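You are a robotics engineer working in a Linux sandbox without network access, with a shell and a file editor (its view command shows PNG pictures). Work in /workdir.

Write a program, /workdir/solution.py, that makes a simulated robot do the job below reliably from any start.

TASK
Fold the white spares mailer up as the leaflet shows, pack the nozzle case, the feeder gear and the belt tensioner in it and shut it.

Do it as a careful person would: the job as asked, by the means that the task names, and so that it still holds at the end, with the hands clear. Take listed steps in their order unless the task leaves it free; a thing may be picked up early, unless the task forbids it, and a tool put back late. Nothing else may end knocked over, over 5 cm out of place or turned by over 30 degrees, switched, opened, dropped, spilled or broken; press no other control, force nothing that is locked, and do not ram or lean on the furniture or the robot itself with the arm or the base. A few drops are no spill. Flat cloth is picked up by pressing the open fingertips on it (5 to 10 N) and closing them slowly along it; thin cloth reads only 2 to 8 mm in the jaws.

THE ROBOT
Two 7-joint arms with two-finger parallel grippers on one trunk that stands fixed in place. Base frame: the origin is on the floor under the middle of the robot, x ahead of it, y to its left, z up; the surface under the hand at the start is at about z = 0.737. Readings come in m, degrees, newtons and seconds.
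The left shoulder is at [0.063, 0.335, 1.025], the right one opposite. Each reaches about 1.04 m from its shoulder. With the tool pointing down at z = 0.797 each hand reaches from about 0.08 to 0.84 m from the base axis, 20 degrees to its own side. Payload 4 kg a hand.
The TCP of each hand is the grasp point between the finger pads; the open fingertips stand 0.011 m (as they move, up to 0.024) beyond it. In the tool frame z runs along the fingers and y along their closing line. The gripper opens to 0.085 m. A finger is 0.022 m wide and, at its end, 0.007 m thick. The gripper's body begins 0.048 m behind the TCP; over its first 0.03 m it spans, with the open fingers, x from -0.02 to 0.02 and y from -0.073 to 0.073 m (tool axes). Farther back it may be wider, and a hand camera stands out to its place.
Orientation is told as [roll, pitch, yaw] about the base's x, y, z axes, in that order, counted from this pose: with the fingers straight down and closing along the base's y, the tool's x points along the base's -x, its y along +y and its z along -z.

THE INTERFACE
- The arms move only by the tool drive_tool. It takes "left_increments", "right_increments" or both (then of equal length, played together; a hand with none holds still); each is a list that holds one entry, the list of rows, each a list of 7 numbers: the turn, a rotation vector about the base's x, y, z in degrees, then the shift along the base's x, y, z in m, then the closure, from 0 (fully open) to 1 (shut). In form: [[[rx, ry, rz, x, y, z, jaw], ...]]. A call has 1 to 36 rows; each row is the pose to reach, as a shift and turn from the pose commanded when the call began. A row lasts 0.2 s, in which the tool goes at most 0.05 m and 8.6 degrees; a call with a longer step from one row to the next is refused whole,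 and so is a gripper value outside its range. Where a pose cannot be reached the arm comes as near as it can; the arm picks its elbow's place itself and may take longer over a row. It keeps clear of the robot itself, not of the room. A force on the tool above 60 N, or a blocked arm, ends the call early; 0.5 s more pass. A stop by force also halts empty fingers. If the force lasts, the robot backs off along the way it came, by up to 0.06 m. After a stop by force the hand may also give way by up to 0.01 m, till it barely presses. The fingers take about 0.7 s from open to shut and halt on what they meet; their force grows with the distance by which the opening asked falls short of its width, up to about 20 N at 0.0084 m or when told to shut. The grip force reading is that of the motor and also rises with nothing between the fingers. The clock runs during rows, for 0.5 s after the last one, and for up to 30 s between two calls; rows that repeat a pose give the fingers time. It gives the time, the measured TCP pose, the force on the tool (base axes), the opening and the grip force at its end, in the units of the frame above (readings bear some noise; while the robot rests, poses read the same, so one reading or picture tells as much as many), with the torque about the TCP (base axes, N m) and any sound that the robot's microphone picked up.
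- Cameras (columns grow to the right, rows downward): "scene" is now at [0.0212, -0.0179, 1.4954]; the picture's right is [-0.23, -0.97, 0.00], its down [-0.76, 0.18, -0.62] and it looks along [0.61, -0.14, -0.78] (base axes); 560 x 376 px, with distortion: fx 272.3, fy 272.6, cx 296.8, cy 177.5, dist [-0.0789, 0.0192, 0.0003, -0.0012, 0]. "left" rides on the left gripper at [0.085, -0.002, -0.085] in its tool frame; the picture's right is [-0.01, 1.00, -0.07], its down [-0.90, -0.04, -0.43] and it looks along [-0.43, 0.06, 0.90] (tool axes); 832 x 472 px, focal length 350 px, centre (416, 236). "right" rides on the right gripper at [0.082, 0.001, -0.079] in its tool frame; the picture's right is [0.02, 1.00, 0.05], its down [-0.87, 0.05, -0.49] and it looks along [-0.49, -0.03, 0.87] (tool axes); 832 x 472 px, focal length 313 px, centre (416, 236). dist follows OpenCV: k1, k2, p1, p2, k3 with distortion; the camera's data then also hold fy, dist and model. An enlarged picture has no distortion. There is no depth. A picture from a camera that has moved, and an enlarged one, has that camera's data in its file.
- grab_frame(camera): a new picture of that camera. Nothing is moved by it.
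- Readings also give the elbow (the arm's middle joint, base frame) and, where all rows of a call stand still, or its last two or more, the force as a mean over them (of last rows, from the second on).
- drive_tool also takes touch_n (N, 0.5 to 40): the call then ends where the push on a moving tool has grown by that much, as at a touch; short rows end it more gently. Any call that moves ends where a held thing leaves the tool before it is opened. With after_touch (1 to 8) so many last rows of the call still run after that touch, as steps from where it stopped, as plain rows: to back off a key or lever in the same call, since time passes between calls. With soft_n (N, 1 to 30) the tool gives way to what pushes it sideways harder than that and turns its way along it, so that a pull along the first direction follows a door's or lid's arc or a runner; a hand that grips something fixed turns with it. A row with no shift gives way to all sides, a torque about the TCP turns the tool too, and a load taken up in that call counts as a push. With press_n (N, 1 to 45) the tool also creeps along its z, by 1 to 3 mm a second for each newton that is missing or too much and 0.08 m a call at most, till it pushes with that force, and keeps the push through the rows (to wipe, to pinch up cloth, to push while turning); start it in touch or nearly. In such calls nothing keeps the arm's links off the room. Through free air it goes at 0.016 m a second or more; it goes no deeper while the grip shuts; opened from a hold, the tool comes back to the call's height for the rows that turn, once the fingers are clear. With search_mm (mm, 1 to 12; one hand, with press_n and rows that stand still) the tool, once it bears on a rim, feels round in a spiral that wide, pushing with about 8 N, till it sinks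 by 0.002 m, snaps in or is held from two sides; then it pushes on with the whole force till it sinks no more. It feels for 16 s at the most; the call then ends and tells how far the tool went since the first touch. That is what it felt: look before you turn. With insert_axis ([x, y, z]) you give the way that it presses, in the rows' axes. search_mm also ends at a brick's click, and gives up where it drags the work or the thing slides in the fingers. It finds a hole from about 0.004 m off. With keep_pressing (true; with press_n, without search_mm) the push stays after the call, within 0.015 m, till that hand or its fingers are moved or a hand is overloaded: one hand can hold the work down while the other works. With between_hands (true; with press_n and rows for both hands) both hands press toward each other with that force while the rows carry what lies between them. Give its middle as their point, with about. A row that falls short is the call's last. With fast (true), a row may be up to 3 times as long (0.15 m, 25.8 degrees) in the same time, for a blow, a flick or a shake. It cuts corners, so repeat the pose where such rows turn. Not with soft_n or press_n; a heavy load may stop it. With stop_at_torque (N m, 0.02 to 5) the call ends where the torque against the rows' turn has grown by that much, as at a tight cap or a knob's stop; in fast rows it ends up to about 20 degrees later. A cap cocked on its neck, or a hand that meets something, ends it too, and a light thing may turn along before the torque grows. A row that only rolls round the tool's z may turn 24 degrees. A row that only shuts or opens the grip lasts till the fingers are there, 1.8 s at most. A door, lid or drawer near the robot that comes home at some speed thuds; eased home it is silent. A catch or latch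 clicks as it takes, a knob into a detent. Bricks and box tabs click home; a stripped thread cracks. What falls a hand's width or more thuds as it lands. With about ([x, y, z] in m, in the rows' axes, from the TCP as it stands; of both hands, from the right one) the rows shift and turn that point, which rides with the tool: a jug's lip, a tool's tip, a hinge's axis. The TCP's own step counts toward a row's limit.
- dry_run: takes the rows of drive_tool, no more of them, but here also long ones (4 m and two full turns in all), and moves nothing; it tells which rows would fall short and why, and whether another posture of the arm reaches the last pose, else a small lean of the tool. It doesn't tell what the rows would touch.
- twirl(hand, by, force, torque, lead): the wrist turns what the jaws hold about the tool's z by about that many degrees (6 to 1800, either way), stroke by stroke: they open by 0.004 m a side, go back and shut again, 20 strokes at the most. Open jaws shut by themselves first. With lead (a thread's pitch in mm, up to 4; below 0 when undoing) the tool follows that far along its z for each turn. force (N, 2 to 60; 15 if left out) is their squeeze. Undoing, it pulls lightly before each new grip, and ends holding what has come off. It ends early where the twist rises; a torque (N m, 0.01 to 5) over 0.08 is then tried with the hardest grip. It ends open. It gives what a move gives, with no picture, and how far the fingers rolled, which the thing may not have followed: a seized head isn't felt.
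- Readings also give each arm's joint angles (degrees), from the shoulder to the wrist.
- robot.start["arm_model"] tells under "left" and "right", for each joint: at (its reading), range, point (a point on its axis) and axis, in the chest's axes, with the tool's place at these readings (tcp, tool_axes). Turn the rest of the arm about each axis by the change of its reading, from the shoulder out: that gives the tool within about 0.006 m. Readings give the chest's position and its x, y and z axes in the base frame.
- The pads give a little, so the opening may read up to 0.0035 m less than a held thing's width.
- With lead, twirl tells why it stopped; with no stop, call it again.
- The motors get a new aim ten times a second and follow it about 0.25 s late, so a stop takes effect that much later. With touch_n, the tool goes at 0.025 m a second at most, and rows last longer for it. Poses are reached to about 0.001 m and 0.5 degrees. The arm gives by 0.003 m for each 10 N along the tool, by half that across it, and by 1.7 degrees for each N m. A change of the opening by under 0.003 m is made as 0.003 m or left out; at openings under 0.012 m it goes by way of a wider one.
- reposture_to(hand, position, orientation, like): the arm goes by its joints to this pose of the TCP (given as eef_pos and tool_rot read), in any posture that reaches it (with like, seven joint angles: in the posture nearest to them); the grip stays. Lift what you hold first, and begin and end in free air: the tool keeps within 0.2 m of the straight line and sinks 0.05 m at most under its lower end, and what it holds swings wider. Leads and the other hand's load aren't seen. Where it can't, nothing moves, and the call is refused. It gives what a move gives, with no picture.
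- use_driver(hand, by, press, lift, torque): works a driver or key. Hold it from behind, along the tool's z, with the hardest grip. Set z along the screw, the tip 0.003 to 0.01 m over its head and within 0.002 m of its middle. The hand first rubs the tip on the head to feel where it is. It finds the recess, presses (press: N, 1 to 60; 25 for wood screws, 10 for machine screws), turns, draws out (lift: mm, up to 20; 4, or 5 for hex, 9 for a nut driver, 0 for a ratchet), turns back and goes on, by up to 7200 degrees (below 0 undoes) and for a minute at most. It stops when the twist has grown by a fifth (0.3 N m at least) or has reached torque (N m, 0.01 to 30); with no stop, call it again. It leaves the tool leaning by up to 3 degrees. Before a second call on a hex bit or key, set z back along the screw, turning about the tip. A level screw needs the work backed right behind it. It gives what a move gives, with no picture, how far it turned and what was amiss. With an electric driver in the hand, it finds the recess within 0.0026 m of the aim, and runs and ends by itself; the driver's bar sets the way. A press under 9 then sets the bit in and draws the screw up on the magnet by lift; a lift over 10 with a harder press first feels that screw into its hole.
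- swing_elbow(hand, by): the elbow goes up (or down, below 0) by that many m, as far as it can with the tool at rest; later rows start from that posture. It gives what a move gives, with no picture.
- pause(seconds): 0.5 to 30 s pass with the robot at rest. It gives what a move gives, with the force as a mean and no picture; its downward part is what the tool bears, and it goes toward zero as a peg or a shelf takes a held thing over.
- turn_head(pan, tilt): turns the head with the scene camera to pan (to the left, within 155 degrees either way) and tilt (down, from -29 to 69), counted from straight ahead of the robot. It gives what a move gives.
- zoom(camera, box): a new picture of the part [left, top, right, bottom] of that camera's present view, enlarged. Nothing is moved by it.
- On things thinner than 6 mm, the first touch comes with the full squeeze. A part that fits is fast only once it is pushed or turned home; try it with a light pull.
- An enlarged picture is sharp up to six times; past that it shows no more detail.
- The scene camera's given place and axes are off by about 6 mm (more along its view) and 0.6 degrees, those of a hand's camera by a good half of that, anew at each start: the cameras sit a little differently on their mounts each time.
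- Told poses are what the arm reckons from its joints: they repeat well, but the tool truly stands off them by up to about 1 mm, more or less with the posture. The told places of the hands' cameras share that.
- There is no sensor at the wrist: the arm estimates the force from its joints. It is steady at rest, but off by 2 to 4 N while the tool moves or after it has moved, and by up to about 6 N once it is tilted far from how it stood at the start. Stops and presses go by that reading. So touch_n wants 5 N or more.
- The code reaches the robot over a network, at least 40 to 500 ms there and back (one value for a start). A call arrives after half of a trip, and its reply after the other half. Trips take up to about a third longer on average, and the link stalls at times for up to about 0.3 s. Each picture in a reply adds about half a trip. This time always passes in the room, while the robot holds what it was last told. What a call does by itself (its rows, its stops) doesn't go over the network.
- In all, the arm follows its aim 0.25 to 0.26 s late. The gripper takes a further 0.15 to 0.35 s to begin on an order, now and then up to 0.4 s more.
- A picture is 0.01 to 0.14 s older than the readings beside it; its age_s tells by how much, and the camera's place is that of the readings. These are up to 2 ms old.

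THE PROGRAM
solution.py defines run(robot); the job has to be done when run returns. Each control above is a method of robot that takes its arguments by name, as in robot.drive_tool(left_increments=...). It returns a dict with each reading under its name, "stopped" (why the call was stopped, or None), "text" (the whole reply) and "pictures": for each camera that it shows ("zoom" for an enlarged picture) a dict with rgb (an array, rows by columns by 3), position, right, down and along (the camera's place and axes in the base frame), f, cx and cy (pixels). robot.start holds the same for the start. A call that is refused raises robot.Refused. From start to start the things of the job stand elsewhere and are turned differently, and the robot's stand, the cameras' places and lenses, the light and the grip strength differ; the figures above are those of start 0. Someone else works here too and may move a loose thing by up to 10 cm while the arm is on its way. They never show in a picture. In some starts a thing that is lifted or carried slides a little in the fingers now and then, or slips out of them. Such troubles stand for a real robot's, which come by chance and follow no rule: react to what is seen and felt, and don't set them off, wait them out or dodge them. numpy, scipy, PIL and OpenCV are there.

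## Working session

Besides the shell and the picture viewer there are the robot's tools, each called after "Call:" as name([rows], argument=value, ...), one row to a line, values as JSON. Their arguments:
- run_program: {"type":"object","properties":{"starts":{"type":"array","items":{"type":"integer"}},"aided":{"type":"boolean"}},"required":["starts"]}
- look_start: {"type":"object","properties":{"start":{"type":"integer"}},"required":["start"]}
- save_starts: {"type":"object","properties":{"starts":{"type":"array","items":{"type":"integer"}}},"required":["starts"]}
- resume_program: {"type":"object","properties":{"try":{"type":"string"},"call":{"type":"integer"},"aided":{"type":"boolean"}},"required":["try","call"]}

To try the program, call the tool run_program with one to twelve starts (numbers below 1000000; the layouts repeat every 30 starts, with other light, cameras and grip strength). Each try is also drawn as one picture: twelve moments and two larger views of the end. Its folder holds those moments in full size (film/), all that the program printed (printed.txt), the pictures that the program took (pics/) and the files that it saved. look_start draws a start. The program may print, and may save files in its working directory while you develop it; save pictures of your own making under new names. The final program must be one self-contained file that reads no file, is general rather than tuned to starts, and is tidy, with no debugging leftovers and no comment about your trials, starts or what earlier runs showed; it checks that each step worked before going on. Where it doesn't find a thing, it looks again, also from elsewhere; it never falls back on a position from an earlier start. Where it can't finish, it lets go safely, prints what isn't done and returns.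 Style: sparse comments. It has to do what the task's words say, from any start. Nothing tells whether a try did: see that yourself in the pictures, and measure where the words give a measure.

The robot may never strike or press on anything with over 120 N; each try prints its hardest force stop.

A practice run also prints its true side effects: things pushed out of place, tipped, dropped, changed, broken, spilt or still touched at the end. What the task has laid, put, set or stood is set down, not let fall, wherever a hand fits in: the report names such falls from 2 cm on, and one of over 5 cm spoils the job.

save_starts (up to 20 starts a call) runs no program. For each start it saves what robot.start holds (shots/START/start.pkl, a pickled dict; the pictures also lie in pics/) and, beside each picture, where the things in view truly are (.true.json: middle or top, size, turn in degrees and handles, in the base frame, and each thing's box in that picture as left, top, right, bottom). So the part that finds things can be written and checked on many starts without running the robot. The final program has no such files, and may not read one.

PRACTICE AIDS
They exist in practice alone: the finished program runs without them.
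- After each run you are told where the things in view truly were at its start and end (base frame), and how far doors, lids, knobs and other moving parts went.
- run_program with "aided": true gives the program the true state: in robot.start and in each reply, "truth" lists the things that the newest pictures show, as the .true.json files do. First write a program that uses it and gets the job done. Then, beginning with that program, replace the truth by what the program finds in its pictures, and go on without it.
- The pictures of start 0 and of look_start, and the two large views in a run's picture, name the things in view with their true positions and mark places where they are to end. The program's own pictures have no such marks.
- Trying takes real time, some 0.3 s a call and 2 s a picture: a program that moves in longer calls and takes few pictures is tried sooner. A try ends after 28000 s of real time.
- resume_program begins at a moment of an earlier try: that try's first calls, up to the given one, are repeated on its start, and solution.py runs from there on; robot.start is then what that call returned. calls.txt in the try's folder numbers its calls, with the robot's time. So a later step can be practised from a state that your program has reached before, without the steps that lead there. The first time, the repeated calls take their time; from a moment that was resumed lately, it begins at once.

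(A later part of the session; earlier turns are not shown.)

View /workdir/dev/scenes0.png

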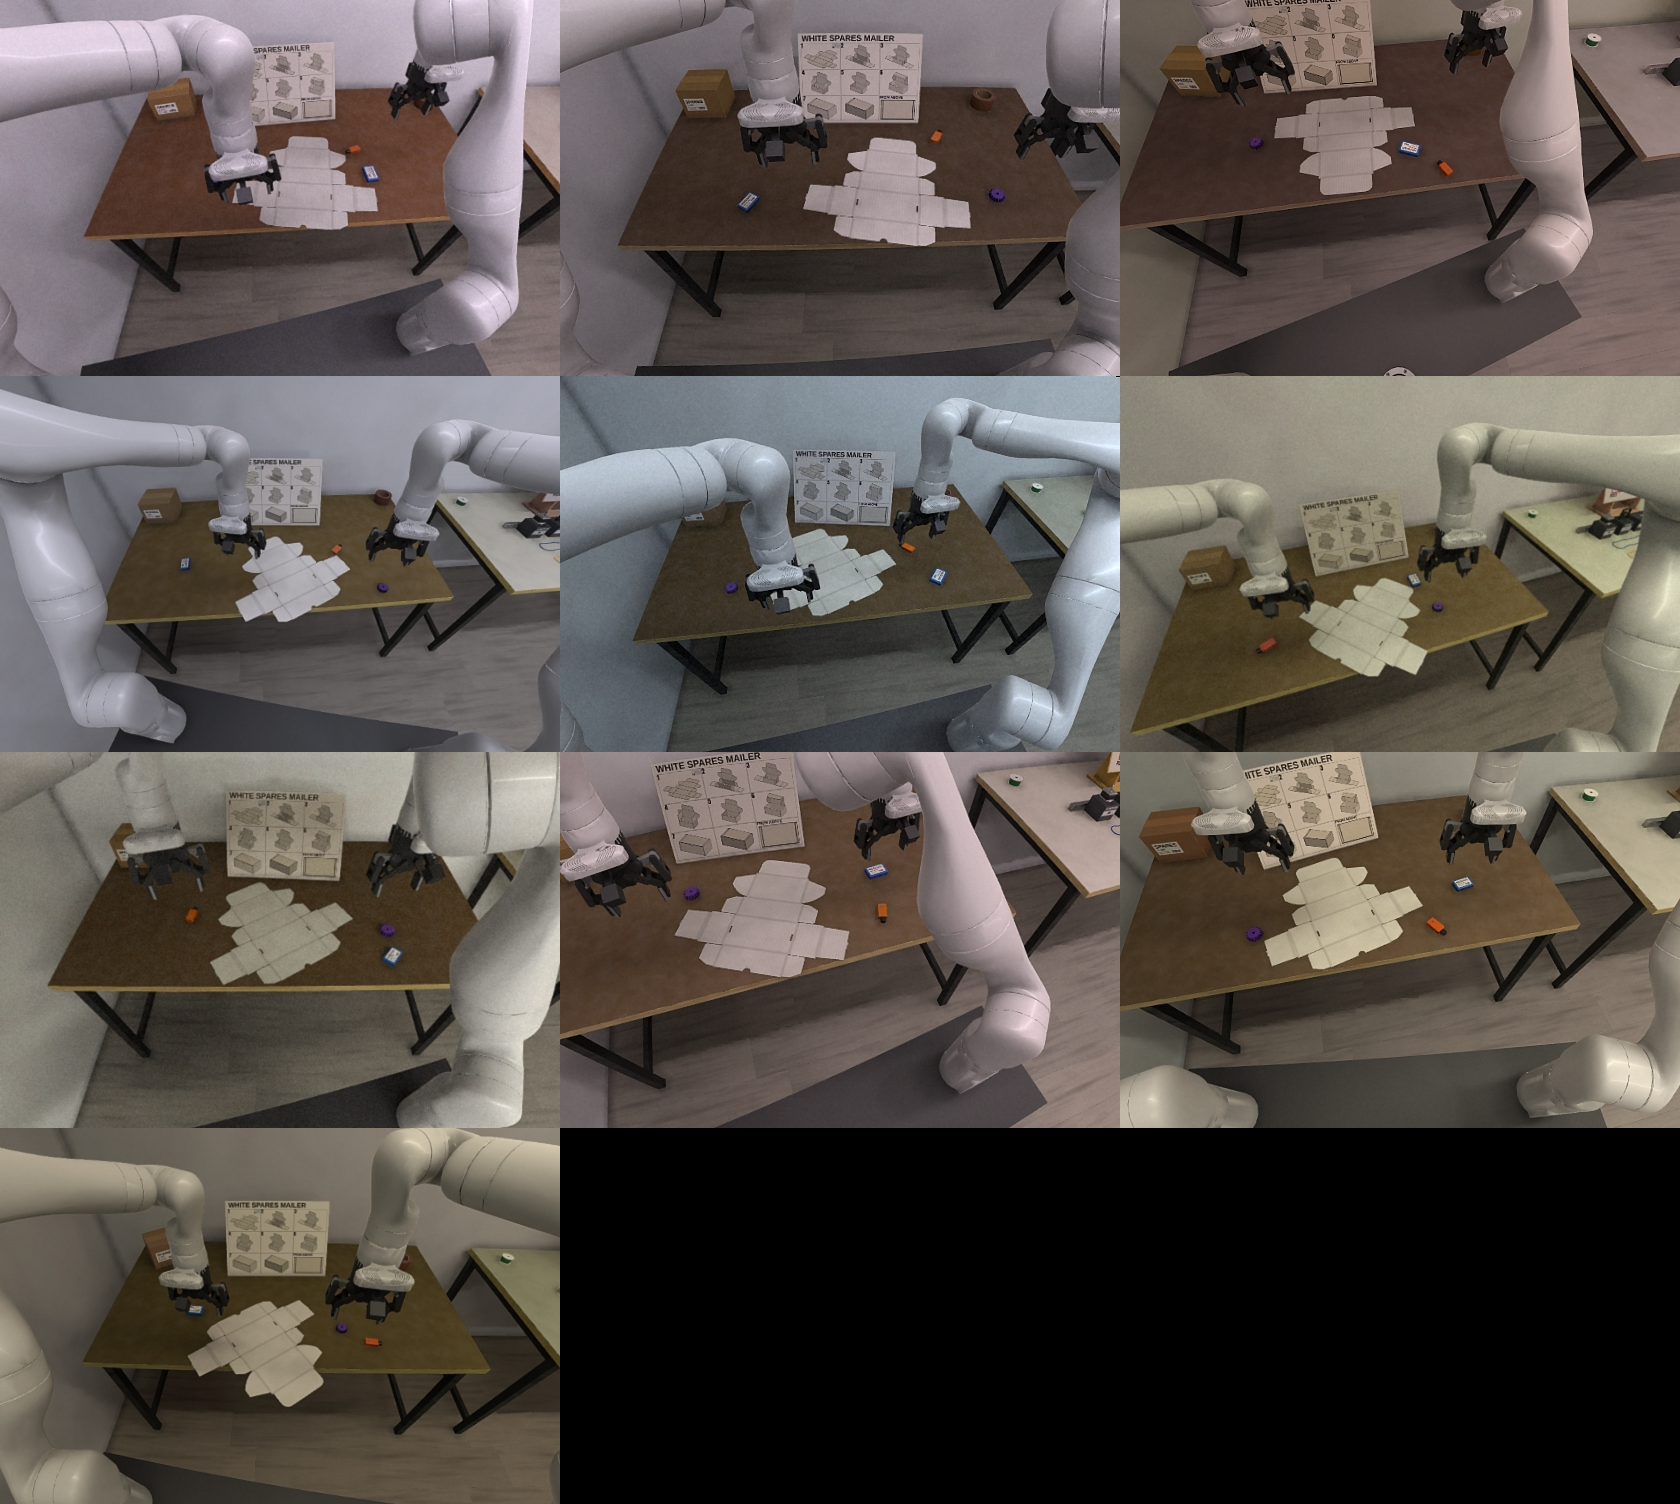

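View /workdir/dev/scenes1.png

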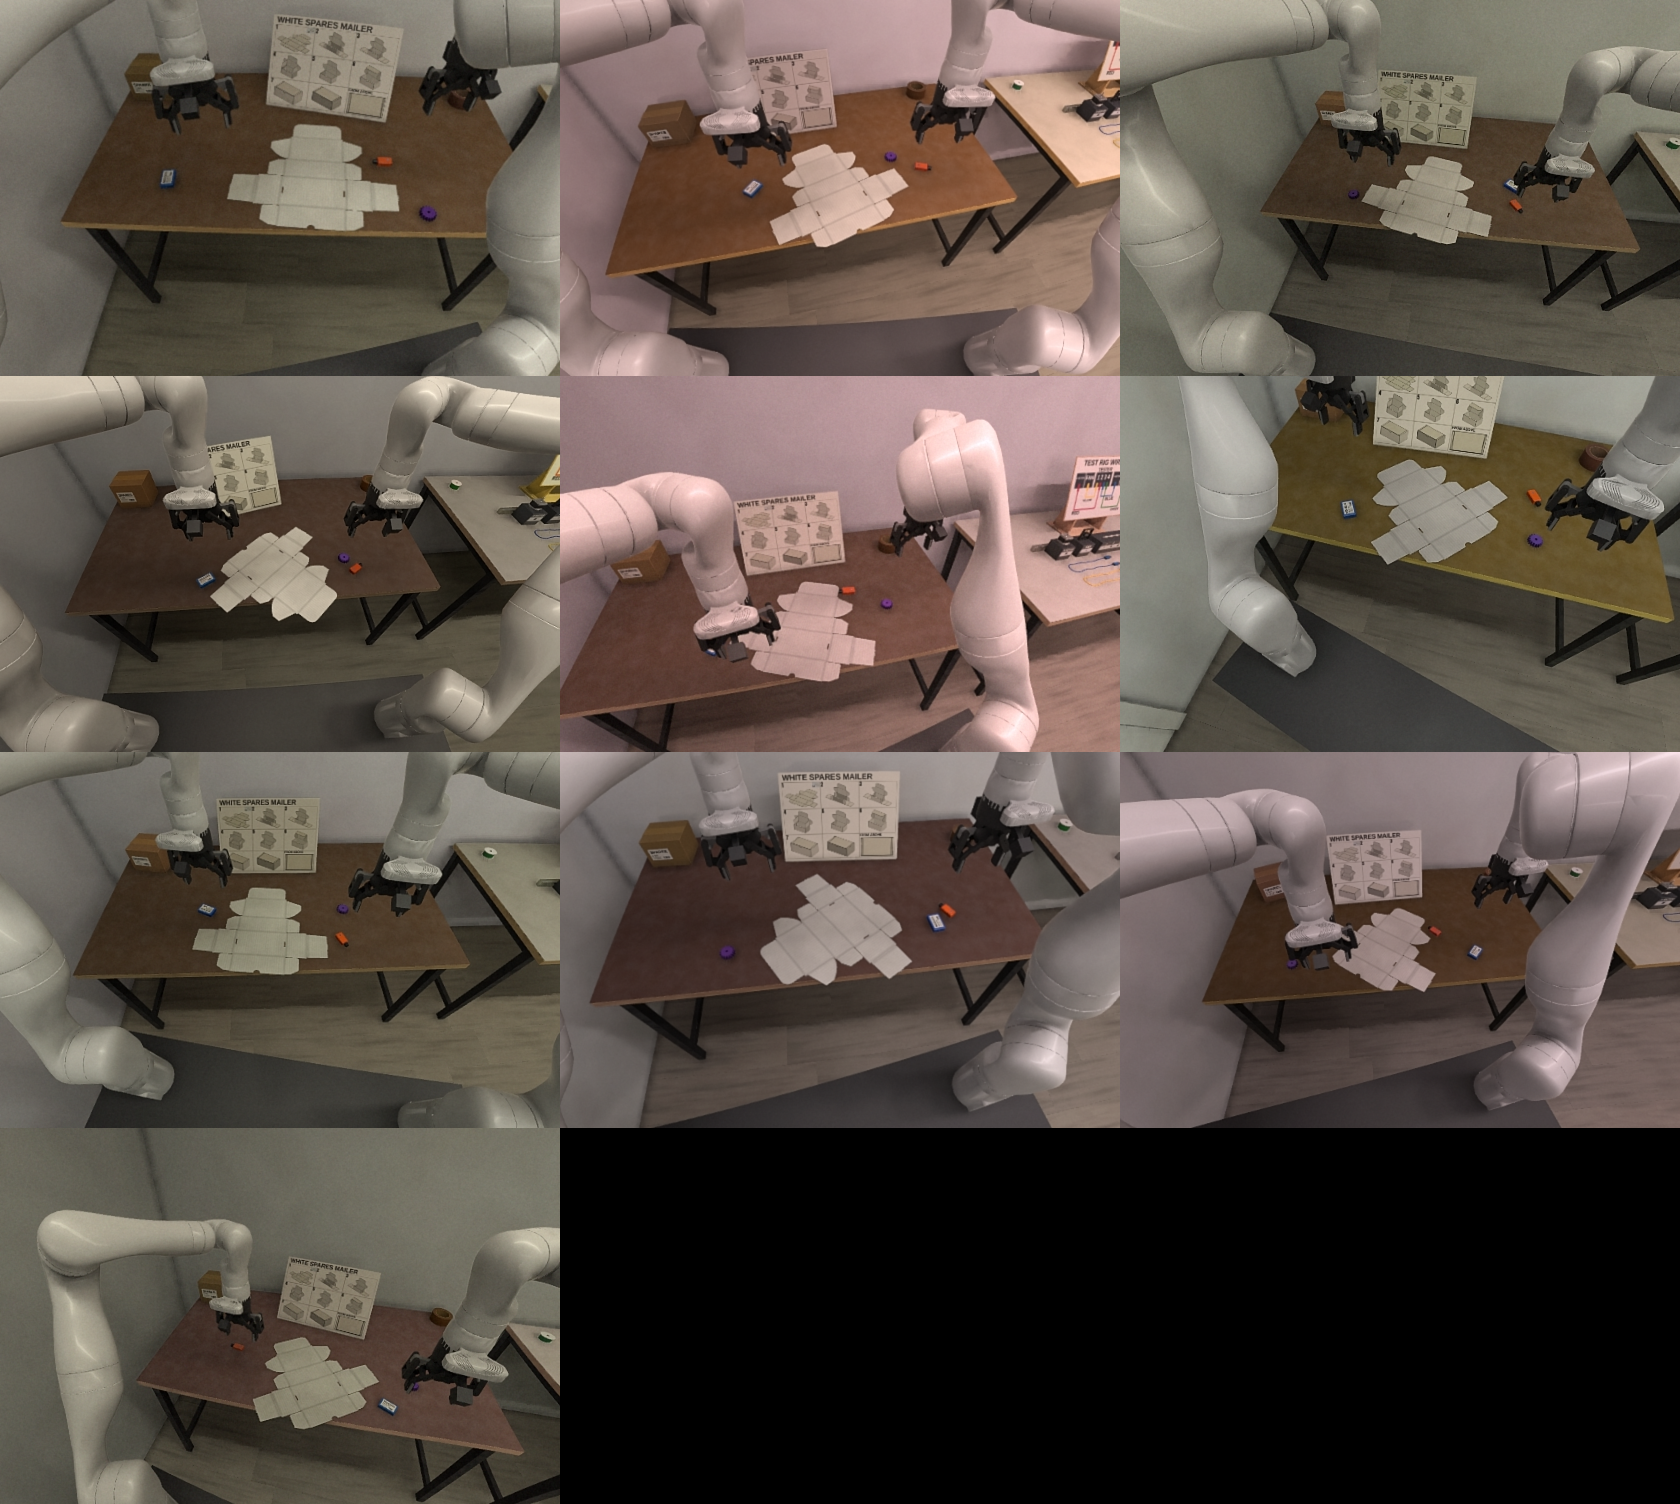

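View /workdir/dev/scenes2.png

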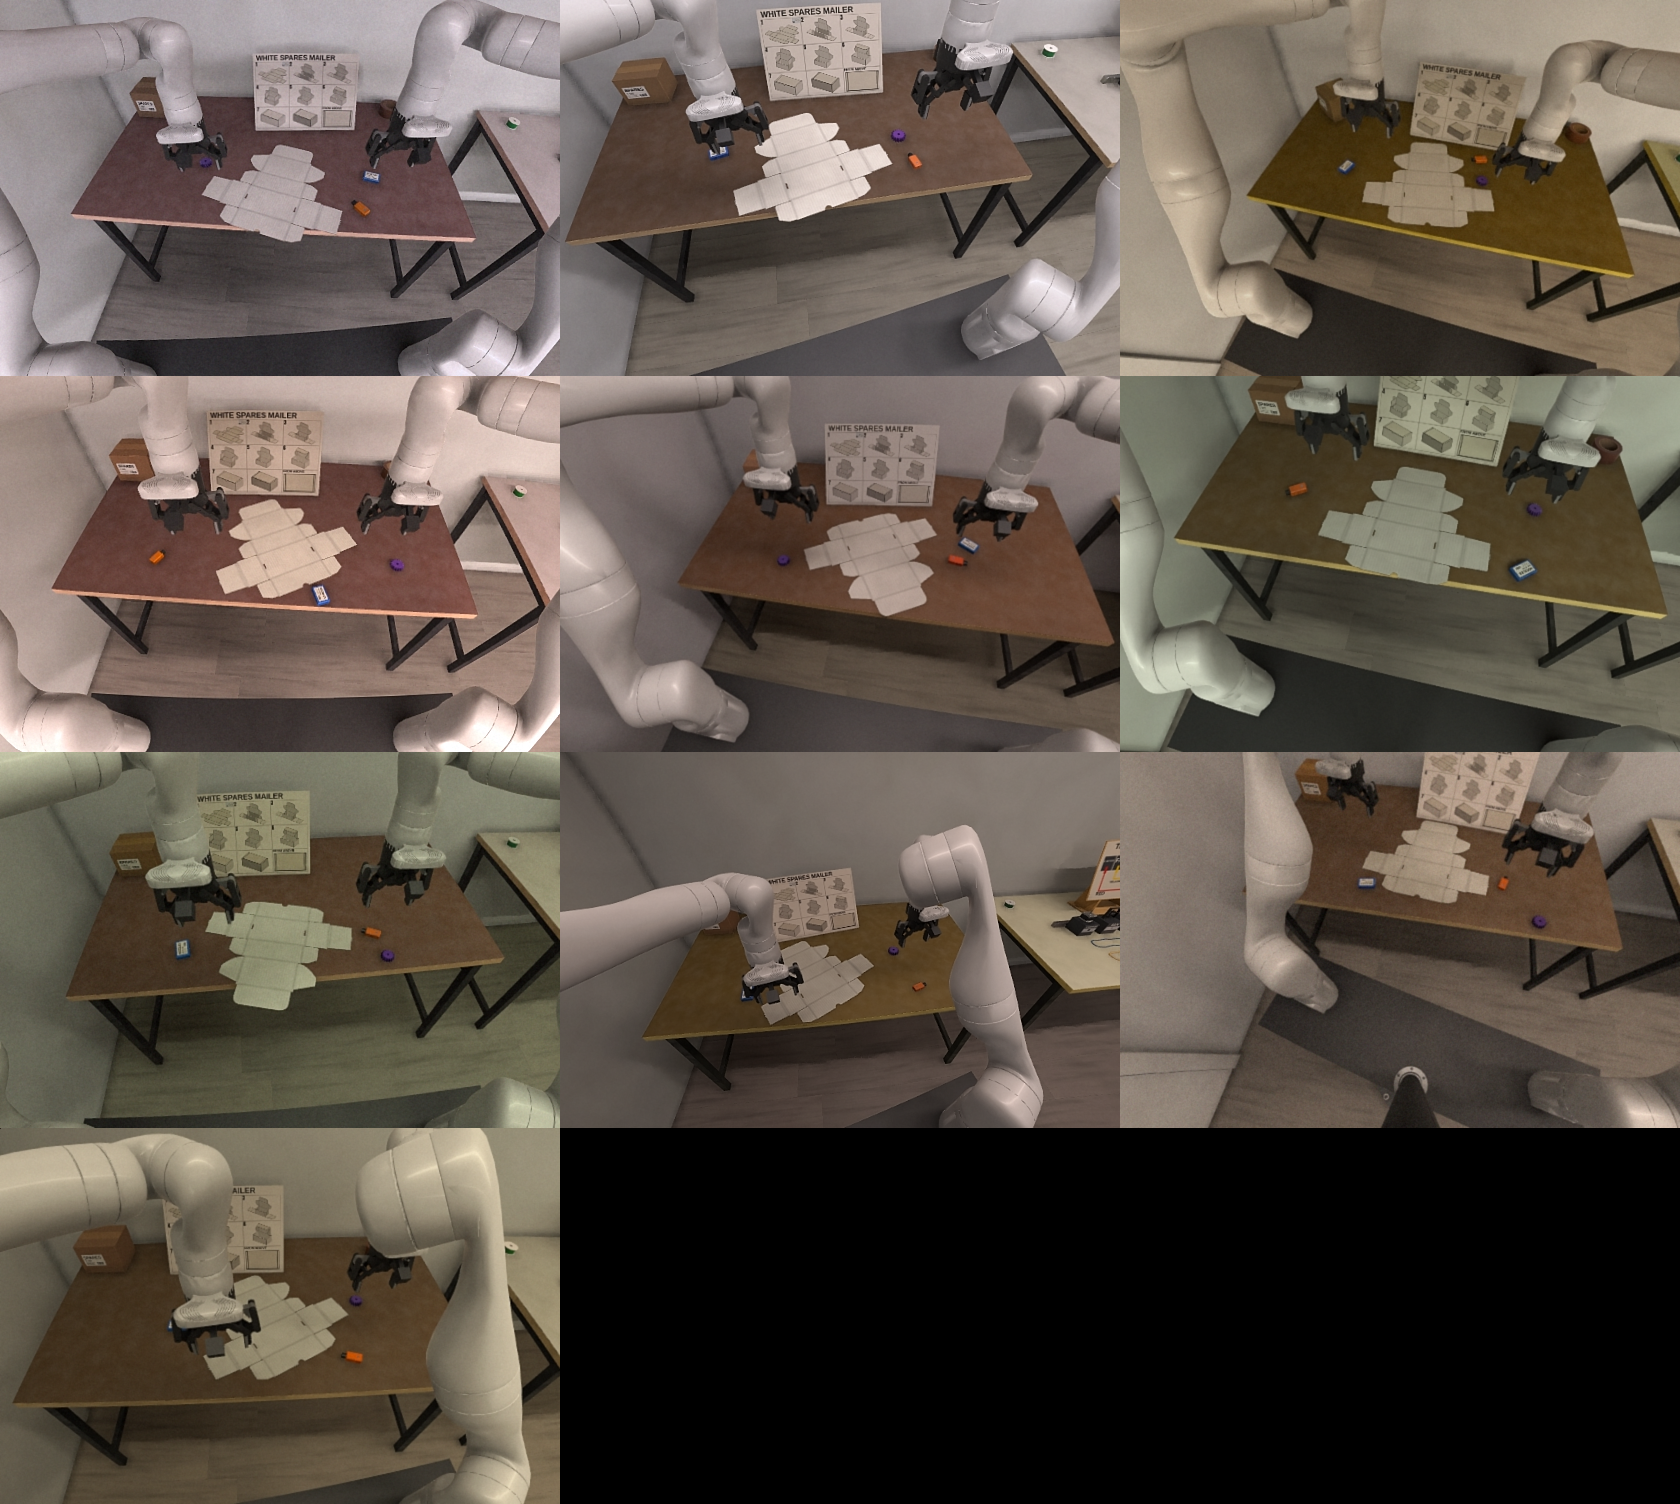

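```bash
cd /workdir && cat > solution.py <<'E'
import numpy as np, json
from PIL import Image
def run(robot):
    print(json.dumps(robot.start.get('truth')))
    print([m for m in dir(robot) if not m.startswith('_')])
    for i,box in enumerate([[232,25,368,130],[236,40,300,85],[300,40,364,85],[236,65,300,110],[300,65,364,110],[236,85,300,130],[300,85,364,130],[235,125,420,255]]):
        r=robot.zoom(camera='scene',box=box)
        print(r['text'])
        p=r['pictures']['zoom']
        print({k:(v if k!='rgb' else v.shape) for k,v in p.items()})
    print(json.dumps(r.get('truth')))
E
```

```text
(no output)
```

Call:
run_program(starts=[1], aided=true)

```text
start 1: the program ran to its end; ended at 1 s after 8 calls; force stops 0; side effects: none; picture: runs/003_start1/film.png
truly, at the start (base frame, m): white spares mailer middle [0.565, -0.136, 0.737], turned -102.0 degrees; nozzle case middle [0.599, 0.264, 0.743], turned -33.0 degrees; white spares mailer inside top [0.569, -0.137, 0.739], turned -102.0 degrees; feeder gear middle [0.577, -0.469, 0.743], turned 11.0 degrees; belt tensioner middle [0.843, -0.345, 0.744], turned -33.0 degrees; white spares mailer right inner wall middle [0.524, -0.334, 0.737], turned to -0.0 degrees (shut 90.0, open 0.0); white spares mailer right wall top middle [0.531, -0.298, 0.737], turned to -0.0 degrees (shut 90.0, open 0.0); white spares mailer left front ear middle [0.506, -0.008, 0.737], turned to -0.0 degrees (shut 90.0, open 0.0); white spares mailer right outer wall middle [0.539, -0.261, 0.737], turned to -0.0 degrees (shut 90.0, open 0.0); white spares mailer left inner wall middle [0.607, 0.063, 0.737], turned to -0.0 degrees (shut 90.0, open 0.0); white spares mailer left wall top middle [0.599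, 0.026, 0.737], turned to -0.0 degrees (shut 90.0, open 0.0); white spares mailer right front ear middle [0.459, -0.229, 0.737], turned to -0.0 degrees (shut 90.0, open 0.0); white spares mailer left outer wall middle [0.592, -0.011, 0.737], turned to -0.0 degrees (shut 90.0, open 0.0); white spares mailer right back ear middle [0.625, -0.264, 0.737], turned to 0.0 degrees (shut 90.0, open 0.0); white spares mailer front wall middle [0.481, -0.118, 0.737], turned to 0.0 degrees (shut 90.0, open 0.0); white spares mailer left back ear middle [0.671, -0.043, 0.737], turned to 0.0 degrees (shut 90.0, open 0.0)
truly, at the end (base frame, m): white spares mailer middle [0.565, -0.136, 0.737], turned -102.0 degrees; nozzle case middle [0.599, 0.264, 0.743], turned -33.0 degrees; white spares mailer inside top [0.569, -0.137, 0.739], turned -102.0 degrees; feeder gear middle [0.577, -0.469, 0.743], turned 11.0 degrees; belt tensioner middle [0.843, -0.345, 0.744], turned -33.0 degrees; white spares mailer right inner wall middle [0.524, -0.334, 0.737], turned to -0.0 degrees (shut 90.0, open 0.0); white spares mailer right wall top middle [0.531, -0.298, 0.737], turned to -0.0 degrees (shut 90.0, open 0.0); white spares mailer left front ear middle [0.506, -0.008, 0.737], turned to -0.0 degrees (shut 90.0, open 0.0); white spares mailer right outer wall middle [0.539, -0.261, 0.737], turned to -0.0 degrees (shut 90.0, open 0.0); white spares mailer left inner wall middle [0.607, 0.063, 0.737], turned to -0.0 degrees (shut 90.0, open 0.0); white spares mailer left wall top middle [0.599, 0.026, 0.737], turned to -0.0 degrees (shut 90.0, open 0.0); white spares mailer right front ear middle [0.459, -0.229, 0.737], turned to -0.0 degrees (shut 90.0, open 0.0); white spares mailer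 left outer wall middle [0.592, -0.011, 0.737], turned to -0.0 degrees (shut 90.0, open 0.0); white spares mailer right back ear middle [0.625, -0.264, 0.737], turned to 0.0 degrees (shut 90.0, open 0.0); white spares mailer front wall middle [0.481, -0.118, 0.737], turned to 0.0 degrees (shut 90.0, open 0.0); white spares mailer left back ear middle [0.671, -0.043, 0.737], turned to 0.0 degrees (shut 90.0, open 0.0)
truly, parts that move: white spares mailer right inner wall turns from 90 (shut) to 0 (open) degrees: -0 at the start, -0 to -0 on the way, -0 at the end; white spares mailer right wall top turns from 90 (shut) to 0 (open) degrees: -0 at the start, -0 to -0 on the way, -0 at the end; white spares mailer left front ear turns from 90 (shut) to 0 (open) degrees: -0 at the start, -0 to -0 on the way, -0 at the end; white spares mailer right outer wall turns from 90 (shut) to 0 (open) degrees: -0 at the start, -0 to -0 on the way, -0 at the end; white spares mailer left inner wall turns from 90 (shut) to 0 (open) degrees: -0 at the start, -0 to -0 on the way, -0 at the end; white spares mailer left wall top turns from 90 (shut) to 0 (open) degrees: -0 at the start, -0 to -0 on the way, -0 at the end; white spares mailer right front ear turns from 90 (shut) to 0 (open) degrees: -0 at the start, -0 to -0 on the way, -0 at the end; white spares mailer left outer wall turns from 90 (shut) to 0 (open) degrees: -0 at the start, -0 to -0 on the way, -0 at the end
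744], "size": [0.062, 0.027, 0.017], "yaw": -33.0, "tilt": 0, "foot_top_z": [0.736, 0.753]}, {"name": "white spares mailer right inner wall", "centre": [0.524, -0.334, 0.737], "handles": [[0.518, -0.36, 0.737]], "moves": "turns", "axis": [-0.98, 0.21, 0.0], "pivot": [0.531, -0.301, 0.737], "now": -0.0, "shut_open": [90.0, 0.0]}, {"name": "white spares mailer right wall top", "centre": [0.531, -0.298, 0.737], "moves": "turns", "axis": [-0.98, 0.21, 0.0], "pivot": [0.532, -0.295, 0.737], "now": -0.0, "shut_open": [90.0, 0.0]}, {"name": "white spares mailer left front ear", "centre": [0.506, -0.008, 0.737], "handles": [[0.513, 0.007, 0.737]], "moves": "turns", "axis": [0.98, -0.21, 0.0], "pivot": [0.499, -0.03, 0.737], "now": -0.0, "shut_open": [90.0, 0.0]}, {"name": "white spares mailer right outer wall", "centre": [0.539, -0.261, 0.737], "moves": "turns", "axis": [-0.98, 0.21, 0.0], "pivot": [0.546, -0.227, 0.737], "now": -0.0, "shut_open": [90.0, 0.0]}, {"name": "white spares mailer left inner wall", "centre": [0.607, 0.063, 0.737], "handles": [[0.612, 0.088, 0.737]], "moves": "turns", "axis": [0.98, -0.21, 0.0], "pivot": [0.6, 0.03, 0.737], "now": -0.0, "shut_open": [90.0, 0.0]}, {"name": "white spares mailer left wall top", "centre": [0.599, 0.026, 0.737], "moves": "turns", "axis": [0.98, -0.21, 0.0], "pivot": [0.599, 0.023, 0.737], "now": -0.0, "shut_open": [90.0, 0.0]}, {"name": "white spares mailer right front ear", "centre": [0.459, -0.229, 0.737], "handles": [[0.46, -0.246, 0.737]], "moves": "turns", "axis": [-0.98, 0.21, 0.0], "pivot": [0.462, -0.206, 0.737], "now": -0.0, "shut_open": [90.0, 0.0]}, {"name": "white spares mailer left outer wall", "centre": [0.592, -0.011, 0.737], "moves": "turns", "axis": [0.98, -0.21, 0.0], "pivot": [0.585, -0.045, 0.737], "now":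 -0.0, "shut_open": [90.0, 0.0]}, {"name": "white spares mailer right back ear", "centre": [0.625, -0.264, 0.737], "handles": [[0.618, -0.279, 0.737]], "moves": "turns", "axis": [-0.98, 0.21, 0.0], "pivot": [0.632, -0.242, 0.737], "now": 0.0, "shut_open": [90.0, 0.0]}, {"name": "white spares mailer front wall", "centre": [0.481, -0.118, 0.737], "moves": "turns", "axis": [0.21, 0.98, 0.0], "pivot": [0.515, -0.125, 0.737], "now": 0.0, "shut_open": [90.0, 0.0]}, {"name": "white spares mailer left back ear", "centre": [0.671, -0.043, 0.737], "handles": [[0.671, -0.026, 0.737]], "moves": "turns", "axis": [0.98, -0.21, 0.0], "pivot": [0.669, -0.066, 0.737], "now": 0.0, "shut_open": [90.0, 0.0]}]
```

```bash
cd /workdir && ls -R runs/003_start1 && cut -c1-600 runs/003_start1/printed.txt | head -30; cat runs/003_start1/calls.txt
```

```text
runs/003_start1:
calls.txt
film
film.png
pics
printed.txt
solution.py

runs/003_start1/film:
00_0s.png
01_0s.png
02_0s.png
03_0s.png
04_0s.png
05_0s.png
06_1s.png
07_1s.png
08_1s.png
09_1s.png
10_1s.png
11_1s.png

runs/003_start1/pics:
000_left.json
000_left.png
000_right.json
000_right.png
000_scene.json
000_scene.png
001_zoom.json
001_zoom.png
002_zoom.json
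002_zoom.png
003_zoom.json
003_zoom.png
004_zoom.json
004_zoom.png
005_zoom.json
005_zoom.png
006_zoom.json
006_zoom.png
007_zoom.json
007_zoom.png
008_zoom.json
008_zoom.png
[{"name": "white spares mailer", "centre": [0.565, -0.136, 0.737], "size": [0.186, 0.103, 0.003], "yaw": -102.0, "tilt": 0, "foot_top_z": [0.736, 0.739]}, {"name": "nozzle case", "centre": [0.599, 0.264, 0.743], "size": [0.059, 0.038, 0.016], "yaw": -33.0, "tilt": 0, "foot_top_z": [0.736, 0.751]}, {"name": "white spares mailer inside", "top": [0.569, -0.137, 0.739], "size": [0.142, 0.076], "yaw": -102.0}, {"name": "feeder gear", "centre": [0.577, -0.469, 0.743], "size": [0.047, 0.047, 0.016], "yaw": 11.0, "tilt": 0, "foot_top_z": [0.736, 0.751]}, {"name": "belt tensioner", "centre": [0.843, -0
['Refused', 'start']
3.40 times; it has an f, cx and cy of its own
{'position': array([ 0.0238, -0.0053,  1.4964]), 'right': array([-0.066 , -0.9978,  0.    ]), 'down': array([-0.7725,  0.0511, -0.633 ]), 'along': array([ 0.6316, -0.0418, -0.7742]), 'f': 1114.6, 'cx': 268.9, 'cy': 571.3, 'age_s': 0.022, 'rgb': (375, 560, 3)}
7.80 times; it has an f, cx and cy of its own
{'position': array([ 0.0238, -0.0053,  1.4964]), 'right': array([-0.0661, -0.9978,  0.    ]), 'down': array([-0.7725,  0.0511, -0.633 ]), 'along': array([ 0.6316, -0.0418, -0.7742]), 'f': 2559.2, 'cx': 512.3, 'cy': 1184.1, 'age_s': 0.052, 'rgb': (375, 560, 3)}
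7.80 times; it has an f, cx and cy of its own
{'position': array([ 0.0238, -0.0053,  1.4964]), 'right': array([-0.066 , -0.9978,  0.    ]), 'down': array([-0.7725,  0.0511, -0.633 ]), 'along': array([ 0.6316, -0.0418, -0.7742]), 'f': 2559.2, 'cx': -2.1, 'cy': 1184.1, 'age_s': 0.025, 'rgb': (375, 560, 3)}
7.98 times; it has an f, cx and cy of its own
{'position': array([ 0.0238, -0.0053,  1.4964]), 'right': array([-0.066 , -0.9978,  0.    ]), 'down': array([-0.7725,  0.0511, -0.633 ]), 'along': array([ 0.6316, -0.0418, -0.7742]), 'f': 2616.7, 'cx': 515.2, 'cy': 997.2, 'age_s': 0.031, 'rgb': (375, 560, 3)}
7.98 times; it has an f, cx and cy of its own
{'position': array([ 0.0238, -0.0053,  1.4964]), 'right': array([-0.066 , -0.9978,  0.    ]), 'down': array([-0.7725,  0.0511, -0.633 ]), 'along': array([ 0.6316, -0.0418, -0.7742]), 'f': 2616.7, 'cx': -6.5, 'cy': 997.2, 'age_s': 0.037, 'rgb': (375, 560, 3)}
8.08 times; it has an f, cx and cy of its own
{'position': array([ 0.0238, -0.0053,  1.4964]), 'right': array([-0.066 , -0.9978,  0.    ]), 'down': array([-0.7725,  0.0511, -0.633 ]), 'along': array([ 0.6316, -0.0418, -0.7742]), 'f': 2649.3, 'cx': 517.0, 'cy': 841.0, 'age_s': 0.02, 'rgb': (375, 560, 3)}
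8.08 times; it has an f, cx and cy of its own
{'position': array([ 0.0238, -0.0053,  1.4964]), 'right': array([-0.066 , -0.9978,  0.    ]), 'down': array([-0.7725,  0.0511, -0.633 ]), 'along': array([ 0.6316, -0.0418, -0.7742]), 'f': 2649.3, 'cx': -8.9, 'cy': 841.0, 'age_s': 0.04, 'rgb': (375, 560, 3)}
2.83 times; it has an f, cx and cy of its own
{'position': array([ 0.0238, -0.0053,  1.4964]), 'right': array([-0.066 , -0.9978,  0.    ]), 'down': array([-0.7725,  0.0511, -0.633 ]), 'along': array([ 0.6316, -0.0418, -0.7742]), 'f': 929.2, 'cx': 190.1, 'cy': 180.7, 'age_s': 0.046, 'rgb': (375, 560, 3)}
[{"name": "white spares mailer", "centre": [0.565, -0.136, 0.737], "size": [0.186, 0.103, 0.003], "yaw": -102.0, "tilt": 0, "foot_top_z": [0.736, 0.739]}, {"name": "nozzle case", "centre": [0.599, 0.264, 0.743], "size": [0.059, 0.038, 0.016], "yaw": -33.0, "tilt": 0, "foot_top_z": [0.736, 0.751]}, {"name": "white spares mailer inside", "top": [0.569, -0.137, 0.739], "size": [0.142, 0.076], "yaw": -102.0}, {"name": "feeder gear", "centre": [0.577, -0.469, 0.743], "size": [0.047, 0.047, 0.016], "yaw": 11.0, "tilt": 0, "foot_top_z": [0.736, 0.751]}, {"name": "belt tensioner", "centre": [0.843, -0
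1 0.1 s zoom
2 0.2 s zoom
3 0.3 s zoom
4 0.5 s zoom
5 0.6 s zoom
6 0.8 s zoom
7 0.9 s zoom
8 1.0 s zoom
```

```bash
cd /workdir && cat > dev/mont.py <<'E'
import sys
from PIL import Image, ImageDraw
def mont(files,out,cols=2,scale=1.0):
    ims=[Image.open(f).convert('RGB') for f in files]
    if scale!=1: ims=[i.resize((int(i.width*scale),int(i.height*scale)),Image.LANCZOS) for i in ims]
    w=max(i.width for i in ims);h=max(i.height for i in ims)
    W=Image.new('RGB',(w*cols,h*((len(ims)+cols-1)//cols)))
    for k,i in enumerate(ims):
        ImageDraw.Draw(i).text((3,3),'/'.join(files[k].split('/')[-3::2]),fill=(255,255,0))
        W.paste(i,((k%cols)*w,(k//cols)*h))
    W.save(out)
if __name__=='__main__':
    mont(sys.argv[4:],sys.argv[1],int(sys.argv[2]),float(sys.argv[3]))
E
python3 dev/mont.py dev/m.png 2 1.4 runs/003_start1/pics/00[2-7]_zoom.png; python3 dev/mont.py dev/m2.png 2 1.6 runs/003_start1/pics/00[18]_zoom.png
```

```text
(no output)
```

View /workdir/dev/m.png

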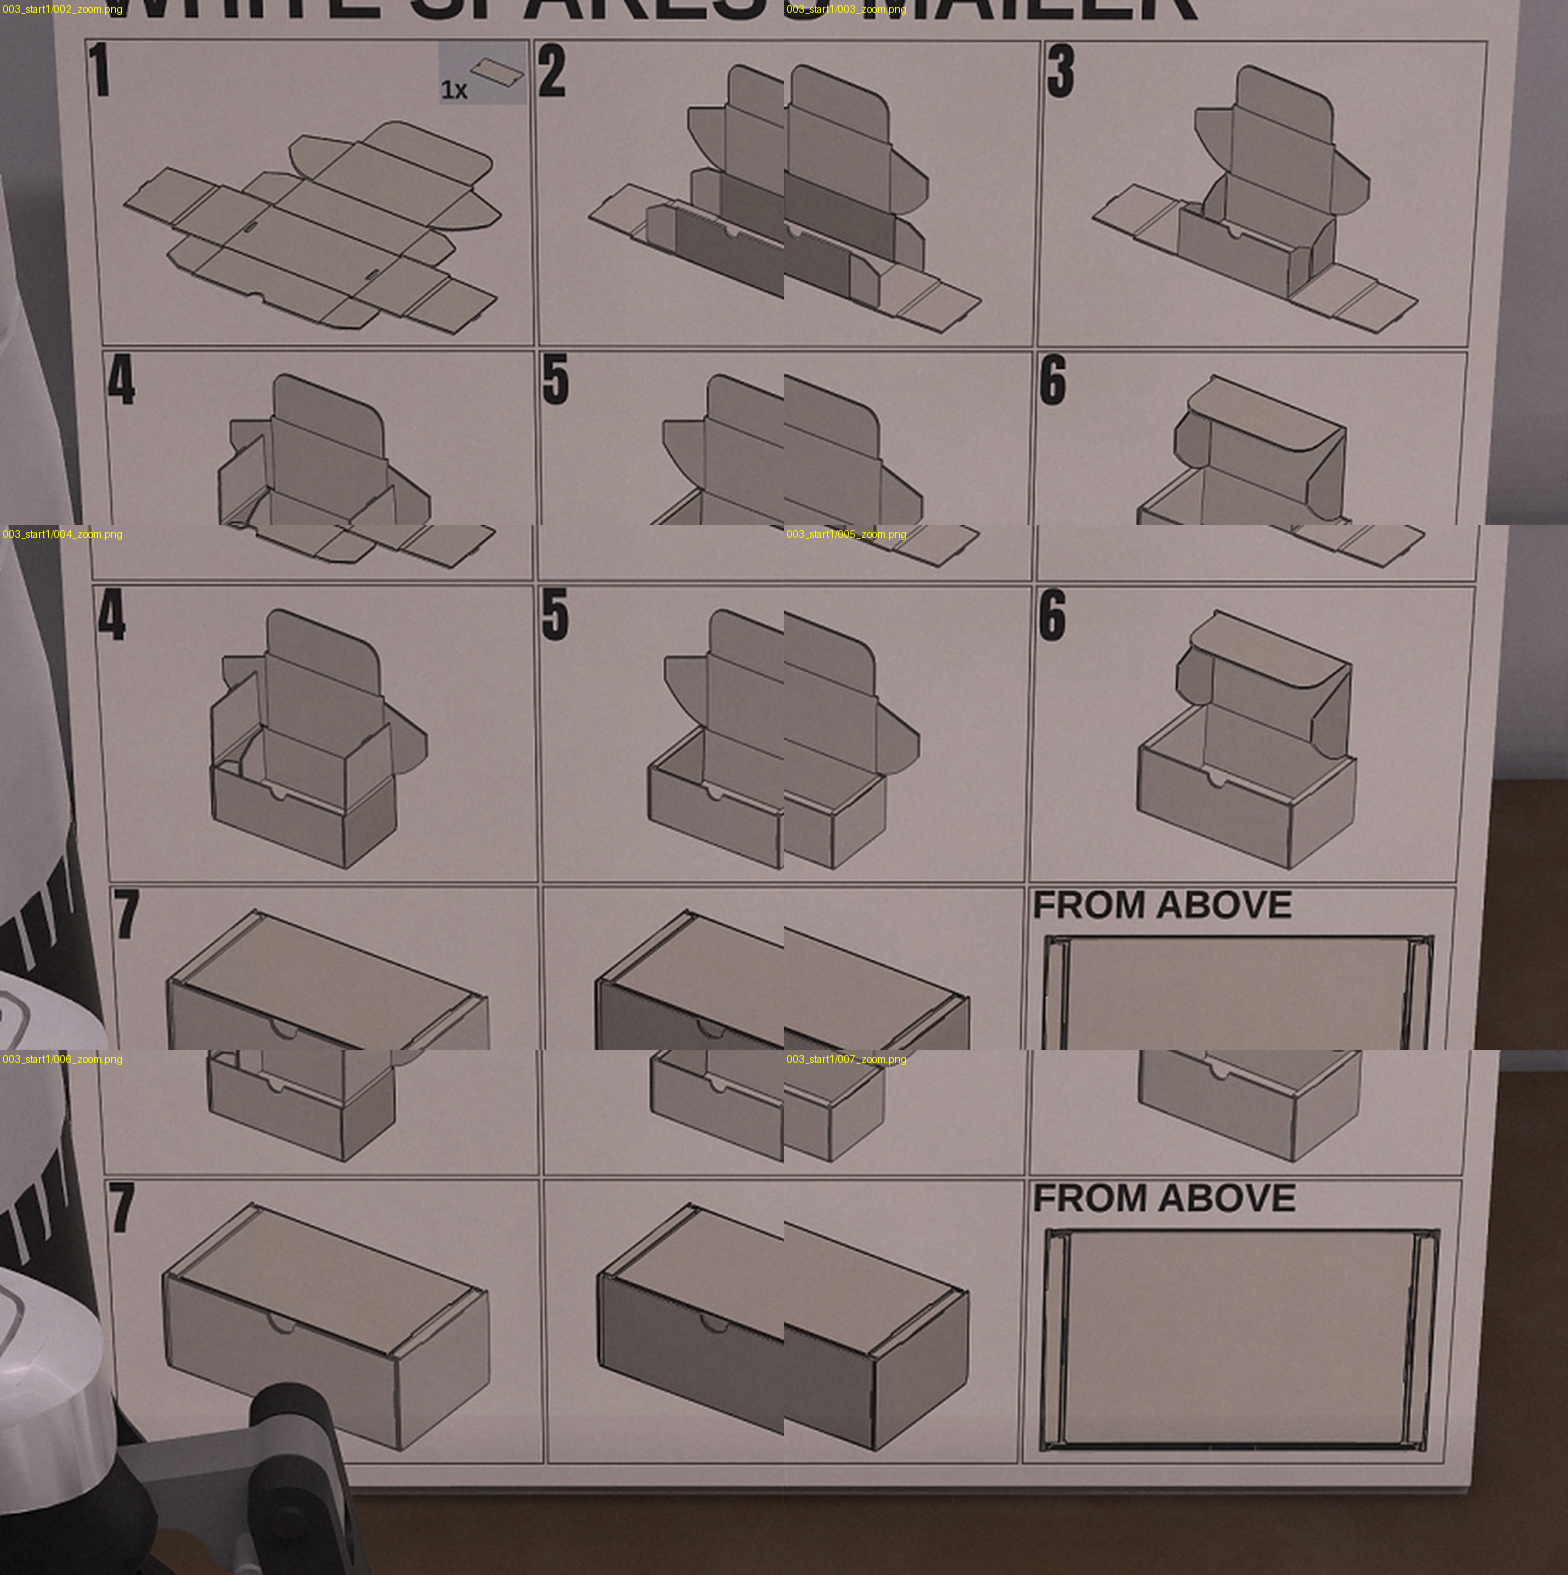

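View /workdir/dev/m2.png

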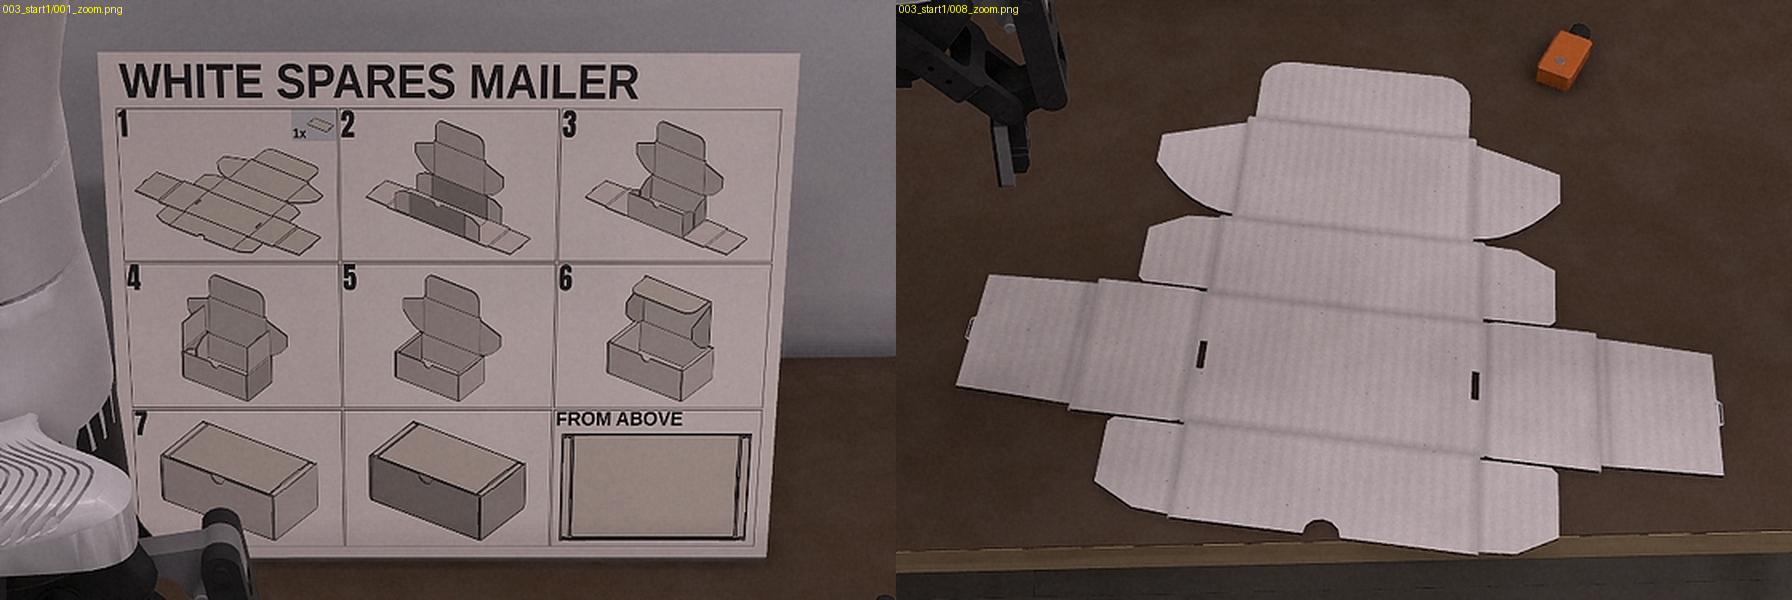

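```bash
cd /workdir
cat > dev/base0.py <<'E'
import json
import numpy as np
from scipy.spatial.transform import Rotation as Rot, Slerp
R0=np.diag([-1.,1.,-1.])
def rpy(r): return Rot.from_euler('xyz',r,degrees=True).as_matrix()@R0
def to_rpy(R): return Rot.from_matrix(R@R0).as_euler('xyz',degrees=True)
def unit(v): v=np.array(v,float); return v/np.linalg.norm(v)
def rot(axis,deg): return Rot.from_rotvec(unit(axis)*np.radians(deg)).as_matrix()
def frame(z,x):
    z=unit(z); x=np.array(x,float); x=unit(x-z*(x@z)); return np.column_stack([x,np.cross(z,x),z])
class Bot:
    def __init__(s,robot):
        s.r=robot; s.last=robot.start; s.T={}
        s.cmd={}; s.jaw={}
        for h in('left','right'):
            s.sync(h); s.jaw[h]=float(np.clip(1-s.last[h+'_width']/0.085,0,1))
            if s.jaw[h]>0.97: s.jaw[h]=1.
        s.note(robot.start)
    def note(s,r):
        for t in r.get('truth') or []: s.T[t['name'].replace('white spares mailer','').strip()]=t
        s.seen=[t['name'].replace('white spares mailer','').strip() for t in r.get('truth') or []]
    def pose(s,h): return np.array(s.last[h+'_eef_pos']),rpy(s.last[h+'_tool_rot'])
    def sync(s,h): s.cmd[h]=s.pose(h)
    def angles(s):
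        return ' '.join(''.join(w[0] for w in n.split())+'=%.0f'%s.T[n]['now'] for n in sorted(s.seen) if 'now' in s.T[n])
    def path(s,step=0.04,turn=8.,**kw):
        ways={h:kw.pop(h) for h in('left','right') if h in kw}
        n=len(next(iter(ways.values())))
        cur={h:(*s.cmd[h],s.jaw[h]) for h in ways}
        rows={h:[] for h in ways}
        for i in range(n):
            tg={}
            k=1
            for h in ways:
                w=list(ways[h][i])+[None]*2
                tg[h]=tuple(cur[h][j] if w[j] is None else w[j] for j in range(3))
                k=max(k,int(np.ceil(np.linalg.norm(tg[h][0]-cur[h][0])/step)),int(np.ceil(np.degrees(Rot.from_matrix(tg[h][1]@cur[h][1].T).magnitude())/turn)))
            for h in ways:
                rv=Rot.from_matrix(tg[h][1]@cur[h][1].T).as_rotvec()
                for j in range(1,k+1):
                    rows[h].append((cur[h][0]+(np.array(tg[h][0])-cur[h][0])*j/k,Rot.from_rotvec(rv*j/k).as_matrix()@cur[h][1],cur[h][2]+(tg[h][2]-cur[h][2])*j/k))
                cur[h]=rows[h][-1]
        N=len(next(iter(rows.values())))
        for a in range(0,N,36):
            args={}
            for h in ways:
                p0,Q0=s.cmd[h]
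                args[h+'_increments']=[[[*map(float,Rot.from_matrix(Q@Q0.T).as_rotvec(degrees=True)),*map(float,p-p0),float(np.clip(j,0,1))] for p,Q,j in rows[h][a:a+36]]]
            r=s.r.drive_tool(**args,**kw); s.last={**s.last,**r}; s.note(r)
            for h in ways:
                p,Q,j=rows[h][a:a+36][-1]; s.cmd[h]=(p,Q); s.jaw[h]=j
                if r['stopped'] or 'press_n' in kw: s.sync(h)
            if r['stopped']:
                print('  stopped:',r['stopped']); break
        return r
    def go(s,h,p=None,R=None,jaw=None,**kw): return s.path(**{h:[(None if p is None else np.array(p,float),R,jaw)]},**kw)
    def show(s,tag,h):
        l=s.last; print(tag,'t=%.1f'%l['time_s'],h[0],np.round(l[h+'_eef_pos'],4),'err',np.round((np.array(l[h+'_eef_pos'])-s.cmd[h][0])*1000,1),'F',l[h+'_contact_force'],s.angles())
    def zoom_at(s,cam,P,half):
        p=s.cams[cam] if cam=='scene' else s.r.grab_frame(camera=cam)['pictures'][cam]
        d=np.array(P)-p['position']; z=d@p['along']; u=p['cx']+p['f']*(d@p['right'])/z; v=p['cy']+p['f']*(d@p['down'])/z
        H,W=p['rgb'].shape[:2]; w=half*p['f']/z; hh=w*H/W
        r=s.r.zoom(camera=cam,box=[int(max(0,u-w)),int(max(0,v-hh)),int(min(W,u+w)),int(min(H,v+hh))]); s.note(r); return r
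E
cat > dev/e1.py <<'E'
def run(robot):
    b=Bot(robot)
    m=b.T['']; c=np.array(m['centre'])
    r=b.go('left',c+[0.03,0,0.27],rpy([0,20,0]))
    print(r['text']); print([k for k in r], r['pictures'].keys())
    r=robot.grab_frame(camera='left'); print(r['text']); print([k for k in r]); b.note(r); print(b.seen)
    for box in [[208,0,416,118],[416,0,624,118],[208,118,416,236],[416,118,624,236]]: pass
    for box in [[130,40,430,210],[400,40,700,210],[130,170,430,340],[400,170,700,340],[130,300,430,470],[400,300,700,470]]:
        r=robot.zoom(camera='left',box=box); b.note(r)
    b.go('left',c+[0.2,0,0.12],rpy([0,20,0]))
    r=robot.grab_frame(camera='left'); b.note(r); print(b.seen)
    for n,t in b.T.items(): print(n,t)
    r=robot.dry_run(right_increments=[[[0,0,0,0.5,0,0,0],[0,0,0,0,0.5,-0.1,0]]]); print(r)
    # look at the right gripper from the left camera
    b.path(left=[(np.array([0.5,0.12,0.95]),frame([0,-1,-0.45],[0,0,-1]),0)],right=[(np.array([0.5,-0.15,0.87]),rpy([0,0,90]),1)])
    print(b.last['text'])
    robot.grab_frame(camera='left')
    robot.grab_frame(camera='scene')
    print('.'*1500)
E
cat dev/base0.py dev/e1.py > solution.py
```

```text
(no output)
```

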